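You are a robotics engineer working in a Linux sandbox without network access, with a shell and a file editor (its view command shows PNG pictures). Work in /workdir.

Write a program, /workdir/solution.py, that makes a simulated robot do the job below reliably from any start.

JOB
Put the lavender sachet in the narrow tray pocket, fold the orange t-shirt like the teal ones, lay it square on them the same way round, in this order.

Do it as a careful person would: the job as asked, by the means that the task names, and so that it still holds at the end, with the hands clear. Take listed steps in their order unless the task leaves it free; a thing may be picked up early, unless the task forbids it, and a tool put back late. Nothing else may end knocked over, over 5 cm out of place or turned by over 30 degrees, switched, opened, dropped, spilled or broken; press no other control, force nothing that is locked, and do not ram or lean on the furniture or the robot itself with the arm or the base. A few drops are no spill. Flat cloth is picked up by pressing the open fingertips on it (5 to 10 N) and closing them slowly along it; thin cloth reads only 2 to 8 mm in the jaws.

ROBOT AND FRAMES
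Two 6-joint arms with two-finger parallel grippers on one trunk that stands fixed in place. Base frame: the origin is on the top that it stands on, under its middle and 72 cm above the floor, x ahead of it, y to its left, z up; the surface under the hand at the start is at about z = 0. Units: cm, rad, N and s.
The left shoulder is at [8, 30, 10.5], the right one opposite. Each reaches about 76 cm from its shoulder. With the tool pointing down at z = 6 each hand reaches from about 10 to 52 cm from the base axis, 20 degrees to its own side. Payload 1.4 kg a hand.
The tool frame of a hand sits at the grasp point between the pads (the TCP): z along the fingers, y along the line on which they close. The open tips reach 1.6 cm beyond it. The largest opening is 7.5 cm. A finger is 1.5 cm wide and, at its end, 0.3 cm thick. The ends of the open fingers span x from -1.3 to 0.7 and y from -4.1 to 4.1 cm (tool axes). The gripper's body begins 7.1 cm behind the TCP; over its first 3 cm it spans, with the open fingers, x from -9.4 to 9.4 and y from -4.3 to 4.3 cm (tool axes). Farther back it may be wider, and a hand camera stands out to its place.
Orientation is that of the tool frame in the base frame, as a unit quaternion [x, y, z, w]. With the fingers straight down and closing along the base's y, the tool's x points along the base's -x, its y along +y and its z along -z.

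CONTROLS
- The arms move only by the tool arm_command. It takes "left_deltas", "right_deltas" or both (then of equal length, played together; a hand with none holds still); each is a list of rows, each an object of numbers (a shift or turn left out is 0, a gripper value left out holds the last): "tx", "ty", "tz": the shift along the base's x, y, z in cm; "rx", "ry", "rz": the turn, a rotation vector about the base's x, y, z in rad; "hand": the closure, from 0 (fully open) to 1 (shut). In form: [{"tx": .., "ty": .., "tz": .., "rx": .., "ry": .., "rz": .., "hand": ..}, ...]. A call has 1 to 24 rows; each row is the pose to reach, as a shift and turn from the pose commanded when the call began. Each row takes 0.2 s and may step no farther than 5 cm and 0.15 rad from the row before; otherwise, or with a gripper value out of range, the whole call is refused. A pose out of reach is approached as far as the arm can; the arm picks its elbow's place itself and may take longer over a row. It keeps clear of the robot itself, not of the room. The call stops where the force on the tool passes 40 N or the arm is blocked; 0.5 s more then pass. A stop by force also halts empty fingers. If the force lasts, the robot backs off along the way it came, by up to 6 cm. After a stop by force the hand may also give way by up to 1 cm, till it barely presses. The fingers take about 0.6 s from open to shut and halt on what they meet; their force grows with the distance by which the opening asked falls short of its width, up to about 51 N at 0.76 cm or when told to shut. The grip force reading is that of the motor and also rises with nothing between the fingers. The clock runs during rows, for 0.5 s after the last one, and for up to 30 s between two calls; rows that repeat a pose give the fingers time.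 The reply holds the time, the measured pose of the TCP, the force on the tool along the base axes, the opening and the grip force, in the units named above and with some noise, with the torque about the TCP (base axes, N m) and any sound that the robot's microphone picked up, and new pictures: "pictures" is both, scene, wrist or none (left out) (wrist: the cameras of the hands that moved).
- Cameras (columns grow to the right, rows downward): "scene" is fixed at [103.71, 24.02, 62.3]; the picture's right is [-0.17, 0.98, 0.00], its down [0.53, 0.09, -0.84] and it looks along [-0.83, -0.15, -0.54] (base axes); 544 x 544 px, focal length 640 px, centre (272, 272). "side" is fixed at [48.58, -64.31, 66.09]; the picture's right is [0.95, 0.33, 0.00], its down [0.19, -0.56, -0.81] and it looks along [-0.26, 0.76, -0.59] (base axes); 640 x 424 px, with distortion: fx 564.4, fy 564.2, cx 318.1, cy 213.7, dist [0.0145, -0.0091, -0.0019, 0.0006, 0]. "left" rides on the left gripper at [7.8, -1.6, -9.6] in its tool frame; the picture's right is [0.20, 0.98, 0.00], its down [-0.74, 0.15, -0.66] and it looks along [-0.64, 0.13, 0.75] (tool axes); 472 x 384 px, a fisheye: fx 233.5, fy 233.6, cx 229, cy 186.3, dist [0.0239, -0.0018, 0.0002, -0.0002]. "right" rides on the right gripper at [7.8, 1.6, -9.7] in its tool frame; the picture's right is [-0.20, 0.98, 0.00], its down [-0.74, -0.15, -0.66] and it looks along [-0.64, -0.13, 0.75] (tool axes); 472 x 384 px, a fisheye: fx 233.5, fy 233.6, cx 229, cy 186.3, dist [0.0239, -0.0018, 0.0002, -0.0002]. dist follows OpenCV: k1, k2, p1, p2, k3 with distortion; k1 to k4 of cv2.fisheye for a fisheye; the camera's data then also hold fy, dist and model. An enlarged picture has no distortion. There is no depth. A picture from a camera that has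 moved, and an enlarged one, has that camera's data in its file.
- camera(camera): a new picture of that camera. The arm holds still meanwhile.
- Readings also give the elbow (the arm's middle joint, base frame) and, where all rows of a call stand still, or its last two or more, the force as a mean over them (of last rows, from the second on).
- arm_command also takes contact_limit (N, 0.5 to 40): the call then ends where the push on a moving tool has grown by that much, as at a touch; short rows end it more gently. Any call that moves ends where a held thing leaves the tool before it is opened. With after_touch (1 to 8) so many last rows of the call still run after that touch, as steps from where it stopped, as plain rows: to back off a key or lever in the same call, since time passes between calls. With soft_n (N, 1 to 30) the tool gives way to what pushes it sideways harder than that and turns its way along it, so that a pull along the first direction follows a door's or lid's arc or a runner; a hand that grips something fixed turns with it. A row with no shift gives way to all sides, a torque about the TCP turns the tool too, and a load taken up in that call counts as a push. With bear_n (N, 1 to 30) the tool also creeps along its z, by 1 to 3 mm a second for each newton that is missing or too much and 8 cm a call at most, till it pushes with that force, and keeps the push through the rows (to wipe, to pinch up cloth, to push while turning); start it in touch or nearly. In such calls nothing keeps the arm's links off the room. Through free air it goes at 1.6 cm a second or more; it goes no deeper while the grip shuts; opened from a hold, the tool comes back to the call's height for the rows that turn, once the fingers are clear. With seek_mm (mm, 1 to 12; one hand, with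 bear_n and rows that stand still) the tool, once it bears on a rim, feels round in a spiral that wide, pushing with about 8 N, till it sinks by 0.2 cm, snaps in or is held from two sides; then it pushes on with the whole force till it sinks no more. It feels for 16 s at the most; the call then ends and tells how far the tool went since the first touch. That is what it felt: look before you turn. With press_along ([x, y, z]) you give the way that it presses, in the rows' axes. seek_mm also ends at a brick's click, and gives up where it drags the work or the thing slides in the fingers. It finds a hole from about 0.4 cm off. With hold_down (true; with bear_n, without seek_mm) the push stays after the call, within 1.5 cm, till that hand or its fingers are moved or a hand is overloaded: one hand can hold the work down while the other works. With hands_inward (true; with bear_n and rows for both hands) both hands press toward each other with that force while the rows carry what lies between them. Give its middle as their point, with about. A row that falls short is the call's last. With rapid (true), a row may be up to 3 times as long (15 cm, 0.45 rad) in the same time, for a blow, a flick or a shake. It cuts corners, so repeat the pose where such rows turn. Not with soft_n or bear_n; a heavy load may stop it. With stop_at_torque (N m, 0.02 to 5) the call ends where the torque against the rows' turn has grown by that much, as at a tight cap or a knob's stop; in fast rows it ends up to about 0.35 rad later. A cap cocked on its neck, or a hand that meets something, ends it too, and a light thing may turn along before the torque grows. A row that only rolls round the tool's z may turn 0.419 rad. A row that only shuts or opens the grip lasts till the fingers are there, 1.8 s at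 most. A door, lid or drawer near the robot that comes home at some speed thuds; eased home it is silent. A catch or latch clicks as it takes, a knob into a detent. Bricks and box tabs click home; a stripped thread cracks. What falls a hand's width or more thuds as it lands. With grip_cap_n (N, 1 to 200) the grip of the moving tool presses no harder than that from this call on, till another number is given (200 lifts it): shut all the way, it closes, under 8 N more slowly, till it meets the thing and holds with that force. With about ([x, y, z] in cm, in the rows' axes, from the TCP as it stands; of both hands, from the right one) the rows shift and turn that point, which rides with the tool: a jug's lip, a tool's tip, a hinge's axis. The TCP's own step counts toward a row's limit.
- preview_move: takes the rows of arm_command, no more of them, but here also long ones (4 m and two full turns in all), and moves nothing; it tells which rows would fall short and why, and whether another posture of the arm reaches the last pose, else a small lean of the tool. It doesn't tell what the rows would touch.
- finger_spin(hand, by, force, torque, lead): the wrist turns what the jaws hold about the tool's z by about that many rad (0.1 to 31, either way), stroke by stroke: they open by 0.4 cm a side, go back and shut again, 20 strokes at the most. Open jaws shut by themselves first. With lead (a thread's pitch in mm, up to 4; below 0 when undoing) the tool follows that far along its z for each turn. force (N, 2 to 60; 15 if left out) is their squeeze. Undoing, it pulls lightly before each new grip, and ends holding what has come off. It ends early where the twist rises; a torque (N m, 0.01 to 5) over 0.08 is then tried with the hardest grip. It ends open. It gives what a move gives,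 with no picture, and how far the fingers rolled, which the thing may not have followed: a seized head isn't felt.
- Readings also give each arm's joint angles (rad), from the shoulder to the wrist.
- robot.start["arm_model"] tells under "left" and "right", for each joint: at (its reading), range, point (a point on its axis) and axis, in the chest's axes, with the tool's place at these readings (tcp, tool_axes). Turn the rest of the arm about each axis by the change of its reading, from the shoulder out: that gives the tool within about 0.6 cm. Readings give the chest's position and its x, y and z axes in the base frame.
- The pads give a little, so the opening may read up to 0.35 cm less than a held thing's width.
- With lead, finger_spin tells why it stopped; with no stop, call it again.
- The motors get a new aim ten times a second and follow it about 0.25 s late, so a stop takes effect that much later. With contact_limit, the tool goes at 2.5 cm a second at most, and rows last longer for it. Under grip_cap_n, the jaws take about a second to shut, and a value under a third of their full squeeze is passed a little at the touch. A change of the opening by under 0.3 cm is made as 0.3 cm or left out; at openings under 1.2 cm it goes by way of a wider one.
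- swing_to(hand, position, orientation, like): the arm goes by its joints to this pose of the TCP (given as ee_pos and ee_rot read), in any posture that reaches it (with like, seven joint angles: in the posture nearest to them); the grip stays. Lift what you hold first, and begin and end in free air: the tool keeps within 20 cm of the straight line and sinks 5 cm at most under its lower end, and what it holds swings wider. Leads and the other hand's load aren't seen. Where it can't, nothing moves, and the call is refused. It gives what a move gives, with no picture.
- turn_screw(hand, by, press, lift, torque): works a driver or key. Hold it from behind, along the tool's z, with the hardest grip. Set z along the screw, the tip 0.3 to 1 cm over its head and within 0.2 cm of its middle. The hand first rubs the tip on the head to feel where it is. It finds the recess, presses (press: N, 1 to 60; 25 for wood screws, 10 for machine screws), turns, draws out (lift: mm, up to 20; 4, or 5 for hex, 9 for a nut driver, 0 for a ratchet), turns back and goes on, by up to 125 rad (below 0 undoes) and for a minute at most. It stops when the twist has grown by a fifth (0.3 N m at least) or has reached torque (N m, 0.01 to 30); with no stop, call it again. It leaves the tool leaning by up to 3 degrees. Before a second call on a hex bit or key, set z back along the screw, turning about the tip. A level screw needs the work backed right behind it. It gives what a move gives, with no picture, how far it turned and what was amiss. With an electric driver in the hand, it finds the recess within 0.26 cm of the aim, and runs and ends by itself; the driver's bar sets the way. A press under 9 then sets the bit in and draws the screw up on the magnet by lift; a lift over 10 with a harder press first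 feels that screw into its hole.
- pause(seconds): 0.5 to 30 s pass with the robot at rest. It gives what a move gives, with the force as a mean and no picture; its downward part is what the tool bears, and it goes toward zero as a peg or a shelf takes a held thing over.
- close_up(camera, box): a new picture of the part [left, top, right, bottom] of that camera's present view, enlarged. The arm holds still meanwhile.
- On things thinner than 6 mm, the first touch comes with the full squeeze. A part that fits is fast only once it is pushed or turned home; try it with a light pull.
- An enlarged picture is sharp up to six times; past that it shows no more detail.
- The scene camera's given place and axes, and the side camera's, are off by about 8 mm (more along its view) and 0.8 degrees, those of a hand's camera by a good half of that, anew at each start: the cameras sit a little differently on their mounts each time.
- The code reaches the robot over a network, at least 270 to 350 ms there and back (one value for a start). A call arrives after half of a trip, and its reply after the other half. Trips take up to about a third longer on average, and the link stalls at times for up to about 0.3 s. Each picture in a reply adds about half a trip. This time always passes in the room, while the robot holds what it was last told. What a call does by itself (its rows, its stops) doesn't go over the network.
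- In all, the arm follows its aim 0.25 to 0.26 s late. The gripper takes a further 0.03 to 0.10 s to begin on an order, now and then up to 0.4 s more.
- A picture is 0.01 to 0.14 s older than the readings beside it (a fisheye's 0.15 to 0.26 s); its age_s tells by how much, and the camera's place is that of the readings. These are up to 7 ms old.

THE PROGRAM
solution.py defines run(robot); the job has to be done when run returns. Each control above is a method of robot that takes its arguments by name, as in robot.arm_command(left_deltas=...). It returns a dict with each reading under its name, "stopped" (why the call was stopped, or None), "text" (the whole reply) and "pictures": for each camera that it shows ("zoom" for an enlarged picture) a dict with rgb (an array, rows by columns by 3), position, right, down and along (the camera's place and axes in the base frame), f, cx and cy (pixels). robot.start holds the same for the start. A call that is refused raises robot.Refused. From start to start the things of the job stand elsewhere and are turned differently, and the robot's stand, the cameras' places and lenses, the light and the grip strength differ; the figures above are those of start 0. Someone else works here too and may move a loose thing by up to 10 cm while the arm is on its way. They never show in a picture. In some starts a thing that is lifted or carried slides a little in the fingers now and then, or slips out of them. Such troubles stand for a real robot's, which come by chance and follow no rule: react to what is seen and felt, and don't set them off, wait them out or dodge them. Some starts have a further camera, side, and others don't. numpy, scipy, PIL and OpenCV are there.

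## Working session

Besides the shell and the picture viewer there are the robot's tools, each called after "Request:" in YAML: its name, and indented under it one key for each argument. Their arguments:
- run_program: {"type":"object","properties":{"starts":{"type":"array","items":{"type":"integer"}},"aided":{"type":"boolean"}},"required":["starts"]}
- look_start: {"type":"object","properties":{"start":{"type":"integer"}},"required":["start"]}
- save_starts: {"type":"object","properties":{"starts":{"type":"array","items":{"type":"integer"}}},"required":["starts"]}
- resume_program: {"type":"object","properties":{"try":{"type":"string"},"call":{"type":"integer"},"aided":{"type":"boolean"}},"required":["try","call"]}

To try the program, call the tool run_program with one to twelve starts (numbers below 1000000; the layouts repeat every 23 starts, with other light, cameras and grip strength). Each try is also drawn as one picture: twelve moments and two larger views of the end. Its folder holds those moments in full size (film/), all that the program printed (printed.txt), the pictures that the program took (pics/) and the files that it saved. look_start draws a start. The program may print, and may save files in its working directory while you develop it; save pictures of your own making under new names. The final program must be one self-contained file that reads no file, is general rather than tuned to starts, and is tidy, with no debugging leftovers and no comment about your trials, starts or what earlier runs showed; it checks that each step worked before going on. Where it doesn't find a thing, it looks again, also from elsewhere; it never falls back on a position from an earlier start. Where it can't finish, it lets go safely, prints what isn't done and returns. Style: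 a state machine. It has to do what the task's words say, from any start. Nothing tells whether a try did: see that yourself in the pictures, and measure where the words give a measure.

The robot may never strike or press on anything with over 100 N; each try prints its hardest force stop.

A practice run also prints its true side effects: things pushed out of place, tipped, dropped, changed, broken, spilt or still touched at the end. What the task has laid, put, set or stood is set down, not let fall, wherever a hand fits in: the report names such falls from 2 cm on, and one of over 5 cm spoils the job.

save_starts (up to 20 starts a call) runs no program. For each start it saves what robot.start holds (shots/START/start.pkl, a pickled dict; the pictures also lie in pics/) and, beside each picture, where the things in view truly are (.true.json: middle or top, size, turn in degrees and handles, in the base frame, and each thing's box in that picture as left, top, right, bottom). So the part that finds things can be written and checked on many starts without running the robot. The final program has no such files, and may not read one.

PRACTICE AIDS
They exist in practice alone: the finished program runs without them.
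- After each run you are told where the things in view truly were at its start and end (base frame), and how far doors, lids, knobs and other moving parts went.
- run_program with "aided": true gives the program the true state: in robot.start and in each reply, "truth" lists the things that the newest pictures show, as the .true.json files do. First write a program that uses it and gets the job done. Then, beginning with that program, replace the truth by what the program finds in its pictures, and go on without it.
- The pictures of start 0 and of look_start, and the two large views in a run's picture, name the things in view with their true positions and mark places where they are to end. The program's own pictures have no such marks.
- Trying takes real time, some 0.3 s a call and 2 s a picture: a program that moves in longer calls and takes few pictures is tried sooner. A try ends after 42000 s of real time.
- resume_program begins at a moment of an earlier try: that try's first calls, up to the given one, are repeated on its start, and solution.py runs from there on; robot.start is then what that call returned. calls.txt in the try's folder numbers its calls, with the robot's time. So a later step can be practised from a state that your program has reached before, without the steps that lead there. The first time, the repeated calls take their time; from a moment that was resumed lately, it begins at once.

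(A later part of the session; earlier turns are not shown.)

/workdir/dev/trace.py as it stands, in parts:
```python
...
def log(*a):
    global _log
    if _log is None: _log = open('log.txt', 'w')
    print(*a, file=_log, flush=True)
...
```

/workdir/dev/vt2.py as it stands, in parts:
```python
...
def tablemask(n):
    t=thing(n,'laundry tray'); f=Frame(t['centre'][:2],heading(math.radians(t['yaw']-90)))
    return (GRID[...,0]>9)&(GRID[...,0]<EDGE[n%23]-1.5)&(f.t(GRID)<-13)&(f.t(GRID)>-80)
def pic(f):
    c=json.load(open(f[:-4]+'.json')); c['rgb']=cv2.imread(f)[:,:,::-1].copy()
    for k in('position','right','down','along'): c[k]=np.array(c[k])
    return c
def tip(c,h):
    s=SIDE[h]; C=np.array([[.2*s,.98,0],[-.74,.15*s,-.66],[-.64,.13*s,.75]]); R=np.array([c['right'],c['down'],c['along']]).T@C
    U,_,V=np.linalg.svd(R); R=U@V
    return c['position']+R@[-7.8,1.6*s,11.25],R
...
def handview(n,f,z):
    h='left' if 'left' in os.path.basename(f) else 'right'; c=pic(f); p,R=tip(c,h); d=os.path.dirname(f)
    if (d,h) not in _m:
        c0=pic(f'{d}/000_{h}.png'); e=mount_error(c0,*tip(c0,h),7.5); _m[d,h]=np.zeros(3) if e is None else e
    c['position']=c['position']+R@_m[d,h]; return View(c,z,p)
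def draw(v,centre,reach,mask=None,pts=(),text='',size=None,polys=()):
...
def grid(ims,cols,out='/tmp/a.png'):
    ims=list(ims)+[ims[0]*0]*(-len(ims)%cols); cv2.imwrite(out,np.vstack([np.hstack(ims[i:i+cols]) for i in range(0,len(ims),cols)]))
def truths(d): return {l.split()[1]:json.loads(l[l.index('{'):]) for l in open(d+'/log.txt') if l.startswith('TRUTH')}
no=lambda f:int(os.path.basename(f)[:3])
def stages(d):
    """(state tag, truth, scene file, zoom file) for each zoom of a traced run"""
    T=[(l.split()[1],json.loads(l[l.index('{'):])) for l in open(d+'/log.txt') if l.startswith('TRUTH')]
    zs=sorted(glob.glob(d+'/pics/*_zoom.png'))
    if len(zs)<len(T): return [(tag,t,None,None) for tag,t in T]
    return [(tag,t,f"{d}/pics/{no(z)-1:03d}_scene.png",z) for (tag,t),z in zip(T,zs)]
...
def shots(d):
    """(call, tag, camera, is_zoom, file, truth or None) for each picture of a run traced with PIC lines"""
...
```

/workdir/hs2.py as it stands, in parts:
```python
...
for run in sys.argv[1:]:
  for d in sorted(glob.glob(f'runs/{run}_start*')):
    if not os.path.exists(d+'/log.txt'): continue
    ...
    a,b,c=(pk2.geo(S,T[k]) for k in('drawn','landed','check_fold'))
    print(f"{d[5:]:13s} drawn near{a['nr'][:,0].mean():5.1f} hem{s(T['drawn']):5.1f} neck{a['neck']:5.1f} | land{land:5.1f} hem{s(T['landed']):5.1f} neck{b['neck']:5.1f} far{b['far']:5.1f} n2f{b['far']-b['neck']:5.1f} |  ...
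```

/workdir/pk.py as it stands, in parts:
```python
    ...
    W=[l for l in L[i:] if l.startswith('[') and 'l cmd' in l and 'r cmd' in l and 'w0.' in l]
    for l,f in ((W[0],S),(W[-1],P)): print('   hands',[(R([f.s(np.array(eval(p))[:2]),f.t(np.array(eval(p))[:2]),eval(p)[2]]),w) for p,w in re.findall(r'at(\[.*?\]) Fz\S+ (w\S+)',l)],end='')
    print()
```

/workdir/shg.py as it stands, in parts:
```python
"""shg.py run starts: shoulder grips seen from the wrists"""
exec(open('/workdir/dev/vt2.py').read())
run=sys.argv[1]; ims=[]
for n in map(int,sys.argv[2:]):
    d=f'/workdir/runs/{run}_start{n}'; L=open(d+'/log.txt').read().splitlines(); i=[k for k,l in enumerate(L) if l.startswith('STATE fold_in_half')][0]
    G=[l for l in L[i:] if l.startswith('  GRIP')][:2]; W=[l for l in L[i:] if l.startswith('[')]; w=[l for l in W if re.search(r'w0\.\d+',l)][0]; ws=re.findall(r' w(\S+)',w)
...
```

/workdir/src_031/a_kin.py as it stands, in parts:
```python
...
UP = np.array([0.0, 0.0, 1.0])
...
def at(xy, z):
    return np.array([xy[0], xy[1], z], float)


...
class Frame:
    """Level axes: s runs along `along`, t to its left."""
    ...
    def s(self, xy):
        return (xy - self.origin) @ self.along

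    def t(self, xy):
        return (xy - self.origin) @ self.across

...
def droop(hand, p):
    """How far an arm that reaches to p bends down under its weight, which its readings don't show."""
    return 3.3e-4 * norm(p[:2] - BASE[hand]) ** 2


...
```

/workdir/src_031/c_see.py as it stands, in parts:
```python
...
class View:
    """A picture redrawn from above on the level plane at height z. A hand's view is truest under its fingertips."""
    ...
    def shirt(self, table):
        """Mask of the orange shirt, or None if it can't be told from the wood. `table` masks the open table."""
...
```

View /tmp/a.png

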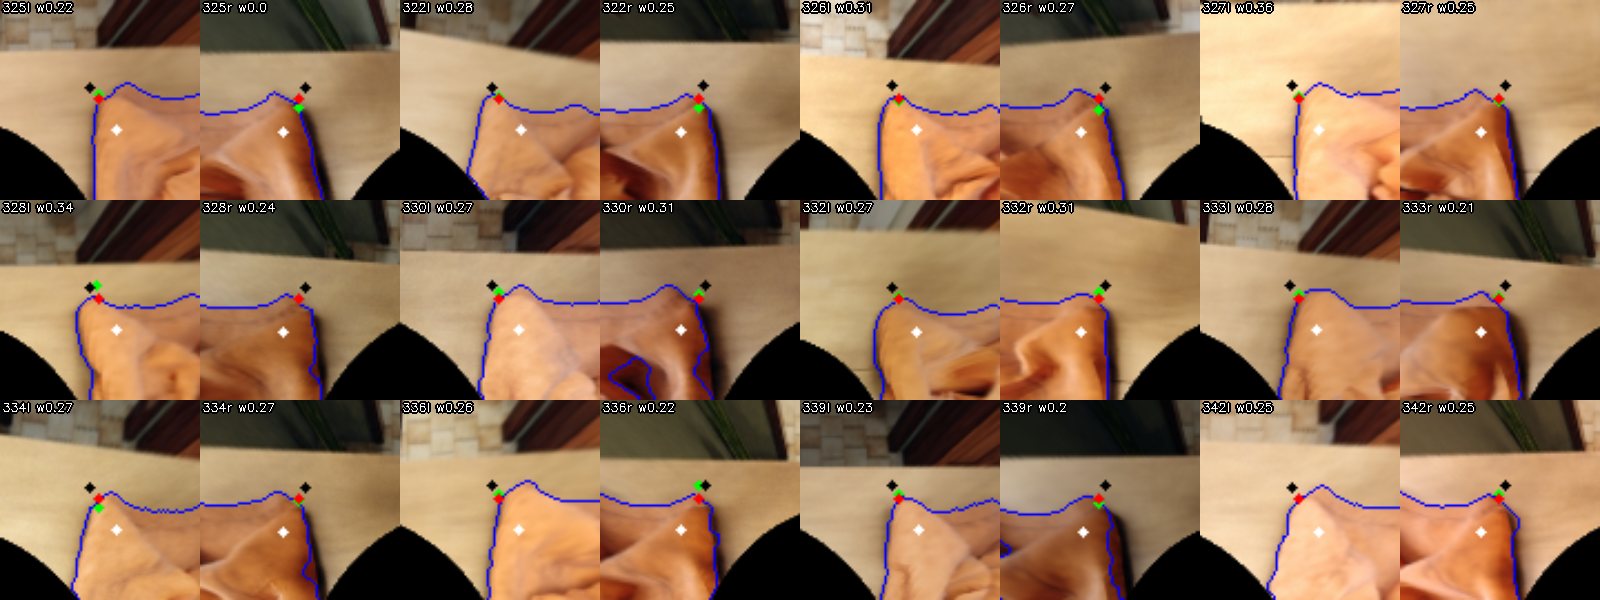

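```bash
cd /workdir && python - <<'E'
exec(open('/workdir/dev/vt2.py').read())
for run in ('027','029','030','031'):
  for d in sorted(glob.glob(f'runs/{run}_start*')):
    if not os.path.exists(d+'/log.txt'): continue
    L=open(d+'/log.txt').read().splitlines(); i=[k for k,l in enumerate(L) if l.startswith('STATE fold_in_half')]
    if not i: continue
    i=i[0]; G=[k for k in range(i,len(L)) if L[k].startswith('  GRIP')][:2]
    T=[json.loads(l[l.index('{'):]) for l in L[:G[0]] if l.startswith('TRUTH')][-1]; w=[l for l in L[G[1]:] if l.startswith('[')][0]
    ws=re.findall(r' w(\S+)',w); ats=[np.array(eval(p)) for p in re.findall(r'at(\[.*?\])',w)]; cm=[np.array(eval(p)) for p in re.findall(r'cmd(\[.*?\])',w)]
    if len(ws)<2: continue
    nk=np.array(T['neck'][:2]); f=Frame(nk,nk-np.mean(T['corners'][:2],0)[:2]); o=''
    for k in (0,1):
        p,m=[np.array(eval(q)) for q in re.findall(r'\[.*?\]',L[G[k]])[:2]]
        o+=f" | scene{f.s(p-m):5.1f} wrist{f.s(p):5.1f} t{abs(f.t(p)):4.1f} at{f.s(ats[k][:2]):5.1f},{abs(f.t(ats[k][:2])):4.1f} z{ats[k][2]} w{ws[k]:4s}"
    print(f'{d[5:]:13s}',o)
n=325; S=[x for x in shots(f'runs/031_start{n}') if x[1]=='fold_in_half' and x[2]=='right' and not x[3]]; ims=[]
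for x,p in zip(S,([57.1,-9.6],[57.8,-9.5],[58.8,-9.4])):
    c=pic(x[4]); tp,R=tip(c,'right'); v=handview(n,x[4],0.2); v=View(dict(c,position=v.camera-droop('right',tp)*UP),0.2,tp); print(tp.round(1))
    ims.append(draw(v,[56,-7],10,v.shirt(tablemask(n)),pts=[(np.array(p),(0,0,255)),(np.array([55.5,-10.6]),(0,255,0)),(np.array([55.7,-3.1]),(0,255,0))],size=300))
grid(ims,3)
E
```

```text
027_start0     | scene -0.2 wrist -0.6 t 8.7 at -1.3, 7.7 z0.2 w0.3  | scene  0.0 wrist -0.1 t 5.7 at -0.4, 4.3 z0.8 w0.32
027_start10    | scene  0.6 wrist  0.6 t 6.3 at  0.1, 4.8 z1.0 w0.33 | scene -1.1 wrist -1.4 t 8.2 at -1.3, 7.2 z1.4 w0.2 
027_start114   | scene  2.4 wrist  2.5 t 7.7 at  2.0, 6.1 z1.4 w0.31 | scene -2.5 wrist -2.2 t 6.5 at -2.5, 5.3 z0.6 w0.27
027_start127   | scene  0.3 wrist  0.5 t 7.3 at -0.1, 6.1 z0.4 w0.3  | scene -0.9 wrist -0.8 t 8.0 at -0.9, 6.5 z1.1 w0.32
027_start13    | scene -0.2 wrist  0.3 t 7.2 at -0.3, 6.1 z0.5 w0.28 | scene -1.2 wrist -0.3 t 7.7 at -0.7, 6.3 z1.0 w0.25
027_start15    | scene -0.9 wrist -0.1 t 8.0 at -0.5, 6.7 z1.2 w0.28 | scene -0.4 wrist  0.2 t 5.8 at -0.5, 4.5 z0.7 w0.25
027_start16    | scene  0.1 wrist -0.1 t 7.0 at -0.1, 5.4 z1.4 w0.32 | scene -0.1 wrist  0.1 t 6.7 at -0.5, 5.7 z0.4 w0.32
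027_start19    | scene  0.7 wrist  0.0 t 6.9 at -0.4, 5.9 z0.6 w0.3  | scene -0.6 wrist -1.2 t 8.5 at -1.0, 7.0 z1.8 w0.21
027_start2     | scene  0.6 wrist  0.7 t 8.4 at  0.4, 6.8 z1.4 w0.26 | scene -0.1 wrist -1.5 t 7.0 at -1.9, 6.0 z0.5 w0.18
027_start21    | scene -1.6 wrist  0.5 t 7.7 at  0.5, 6.1 z1.5 w0.2  | scene -2.0 wrist -0.3 t 6.7 at -1.0, 5.6 z0.5 w0.27
027_start5     | scene -0.6 wrist -0.1 t 9.0 at -0.6, 7.7 z0.8 w0.35 | scene -0.1 wrist  0.3 t 4.6 at -0.3, 3.7 z0.8 w0.29
027_start7     | scene  0.2 wrist -0.7 t 8.9 at -1.2, 7.7 z0.4 w0.33 | scene  0.6 wrist  1.1 t 6.0 at  1.5, 5.2 z1.5 w0.2 
029_start0     | scene  0.4 wrist  0.5 t 7.0 at -0.1, 6.0 z0.0 w0.23 | scene  0.0 wrist  0.1 t 5.7 at -0.3, 4.4 z0.7 w0.25
029_start1     | scene  0.8 wrist -0.1 t 6.5 at -0.5, 5.3 z0.4 w0.31 | scene  0.1 wrist -0.2 t 6.8 at -0.6, 5.7 z1.2 w0.25
029_start11    | scene  1.0 wrist  1.0 t 6.9 at  0.5, 5.7 z0.6 w0.21 | scene  0.1 wrist  0.0 t 6.0 at -0.3, 4.9 z1.1 w0.31
029_start12    | scene  1.0 wrist  1.3 t 6.6 at  0.8, 5.7 z0.5 w0.34 | scene -0.2 wrist -0.7 t 8.1 at -1.0, 6.7 z1.1 w0.26
029_start13    | scene  0.8 wrist  1.0 t 6.2 at  0.6, 5.2 z0.6 w0.25 | scene -0.7 wrist  0.4 t 6.5 at -0.1, 5.0 z0.9 w0.25
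029_start18    | scene  0.9 wrist  0.8 t 6.6 at  0.2, 5.4 z0.6 w0.24 | scene -0.3 wrist -0.2 t 7.2 at -0.9, 6.1 z0.6 w0.32
029_start19    | scene  0.6 wrist -0.2 t 7.6 at -0.6, 6.5 z0.6 w0.23 | scene  0.2 wrist  0.2 t 6.8 at  0.3, 5.2 z1.9 w0.28
029_start2     | scene  0.1 wrist  0.1 t 8.5 at  0.1, 7.0 z1.4 w0.31 | scene -0.1 wrist -1.6 t 5.9 at -1.8, 5.0 z0.5 w0.21
029_start21    | scene -1.6 wrist -0.3 t 7.8 at -0.4, 6.1 z1.4 w0.32 | scene -2.3 wrist -1.1 t 6.3 at -1.7, 5.0 z0.5 w0.36
029_start5     | scene  0.5 wrist  0.4 t 6.8 at -0.0, 5.4 z0.8 w0.32 | scene  0.0 wrist  0.6 t 5.2 at  0.3, 4.2 z0.9 w0.22
029_start7     | scene  3.0 wrist  3.0 t 7.9 at  2.7, 6.7 z0.2 w0.0  | scene  1.9 wrist  0.7 t 5.9 at  0.9, 5.4 z1.6 w0.21
029_start9     | scene  0.5 wrist  0.3 t 7.7 at  0.1, 6.1 z0.6 w0.29 | scene  0.2 wrist  0.1 t 6.2 at -0.4, 5.2 z0.4 w0.29
030_start300   | scene -0.0 wrist -0.2 t 7.1 at -0.7, 6.1 z0.4 w0.3  | scene -0.2 wrist -0.2 t 6.0 at -0.5, 4.8 z1.2 w0.25
030_start301   | scene  0.3 wrist  1.7 t 6.3 at  1.8, 4.8 z1.4 w0.23 | scene -0.9 wrist -1.7 t 6.7 at -2.1, 5.5 z0.4 w0.23
030_start306   | scene  0.6 wrist -0.1 t 7.7 at -0.5, 6.4 z0.5 w0.32 | scene  0.4 wrist  0.6 t 6.4 at  1.0, 5.7 z1.4 w0.0 
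030_start308   | scene  1.0 wrist  0.0 t 6.3 at -0.1, 4.5 z0.8 w0.35 | scene -0.5 wrist  0.1 t 6.8 at -0.5, 5.9 z0.5 w0.23
030_start312   | scene  0.1 wrist  0.4 t 6.1 at -0.4, 4.9 z0.6 w0.32 | scene -0.5 wrist  0.3 t 6.8 at -0.1, 5.3 z1.1 w0.24
030_start314   | scene -0.8 wrist  0.0 t 6.4 at -0.5, 5.1 z1.1 w0.32 | scene -0.7 wrist -0.4 t 6.1 at -0.8, 4.8 z0.8 w0.29
030_start315   | scene -0.2 wrist  0.0 t 6.3 at -0.0, 4.8 z1.4 w0.3  | scene -0.6 wrist  0.2 t 6.1 at -0.1, 5.1 z0.5 w0.22
030_start317   | scene  1.0 wrist  0.9 t 6.4 at  0.2, 5.0 z0.7 w0.32 | scene -0.2 wrist  0.2 t 6.5 at -0.5, 5.5 z0.6 w0.25
030_start318   | scene  0.1 wrist -0.0 t 7.6 at -0.5, 6.4 z0.6 w0.29 | scene -1.0 wrist -0.3 t 7.4 at -0.2, 5.9 z1.8 w0.18
030_start320   | scene  0.1 wrist  0.5 t 7.7 at  0.6, 6.0 z1.5 w0.31 | scene -0.6 wrist -1.1 t 7.3 at -1.4, 6.2 z0.5 w0.24
030_start321   | scene  0.8 wrist  0.8 t 5.4 at  0.7, 3.5 z1.4 w0.3  | scene -1.0 wrist -1.3 t 8.7 at -1.6, 7.6 z0.6 w0.34
031_start322   | scene  0.1 wrist  0.0 t 6.2 at -0.6, 4.9 z0.2 w0.28 | scene -0.7 wrist  0.2 t 6.4 at -0.5, 5.3 z0.8 w0.25
031_start325   | scene  0.4 wrist -0.2 t 8.0 at -0.7, 6.6 z0.9 w0.22 | scene  0.4 wrist  1.0 t 6.6 at  0.9, 6.0 z1.0 w0.0 
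031_start326   | scene  0.3 wrist  0.5 t 6.4 at -0.3, 5.3 z0.6 w0.31 | scene -0.7 wrist  0.2 t 6.6 at -0.1, 5.5 z0.8 w0.27
031_start327   | scene  0.8 wrist  0.5 t 6.8 at  0.0, 5.3 z0.8 w0.36 | scene  0.2 wrist  0.3 t 7.4 at -0.2, 6.3 z0.9 w0.25
031_start328   | scene  1.0 wrist -0.2 t 6.6 at -0.8, 5.5 z0.6 w0.34 | scene  0.3 wrist  0.1 t 6.4 at -0.2, 5.4 z1.2 w0.24
031_start330   | scene  1.0 wrist  0.4 t 6.8 at -0.1, 5.5 z1.0 w0.27 | scene  0.1 wrist -0.1 t 7.8 at -0.6, 6.8 z0.9 w0.31
031_start332   | scene  0.7 wrist  0.4 t 7.7 at  0.2, 6.2 z1.0 w0.27 | scene  0.9 wrist  0.3 t 5.9 at  0.1, 4.7 z1.3 w0.31
031_start333   | scene  0.5 wrist  0.2 t 7.5 at -0.5, 6.3 z0.7 w0.28 | scene  0.0 wrist -0.2 t 7.0 at -0.4, 5.8 z1.0 w0.21
031_start334   | scene  0.3 wrist  1.0 t 6.7 at  0.4, 5.6 z0.5 w0.27 | scene -0.3 wrist -0.2 t 7.1 at -0.5, 5.9 z1.0 w0.27
031_start336   | scene  1.5 wrist  1.1 t 6.6 at  0.7, 5.4 z1.1 w0.26 | scene  0.6 wrist -0.4 t 6.8 at -0.4, 5.4 z0.9 w0.22
031_start339   | scene  0.6 wrist  0.1 t 6.5 at -0.5, 5.4 z0.3 w0.23 | scene  0.2 wrist  0.5 t 6.3 at  0.6, 5.2 z1.0 w0.2 
031_start342   | scene  0.9 wrist  0.7 t 7.0 at  0.2, 6.0 z0.7 w0.25 | scene -0.4 wrist -0.8 t 7.8 at -1.2, 6.6 z0.5 w0.25
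[55.7 -9.4  5.1]
[55.8 -8.9  4. ]
[56.8 -8.8  5.5]
```

View /tmp/a.png

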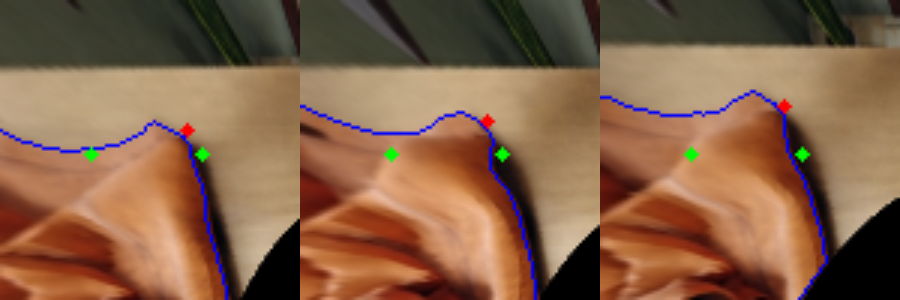

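```bash
cd /workdir; ls; wc -l src/*.py
```

```text
build.sh
chk.py
chk2.py
dev
fin.py
hf.py
hs.py
hs2.py
mont.py
pics
pk.py
pk2.py
prof.py
pull.py
runs
sf.py
sh.py
sheet.py
sheet2.py
shg.py
shots
solution.py
src
src_014
src_015
src_016
src_017
src_018
src_021
src_024
src_025
src_027
src_028
src_029
src_030
src_031
st3.py
start0
t_top.py
top.py
  276 src/a_kin.py
  108 src/b_arms.py
  311 src/c_see.py
  712 src/d_job.py
 1407 total
```

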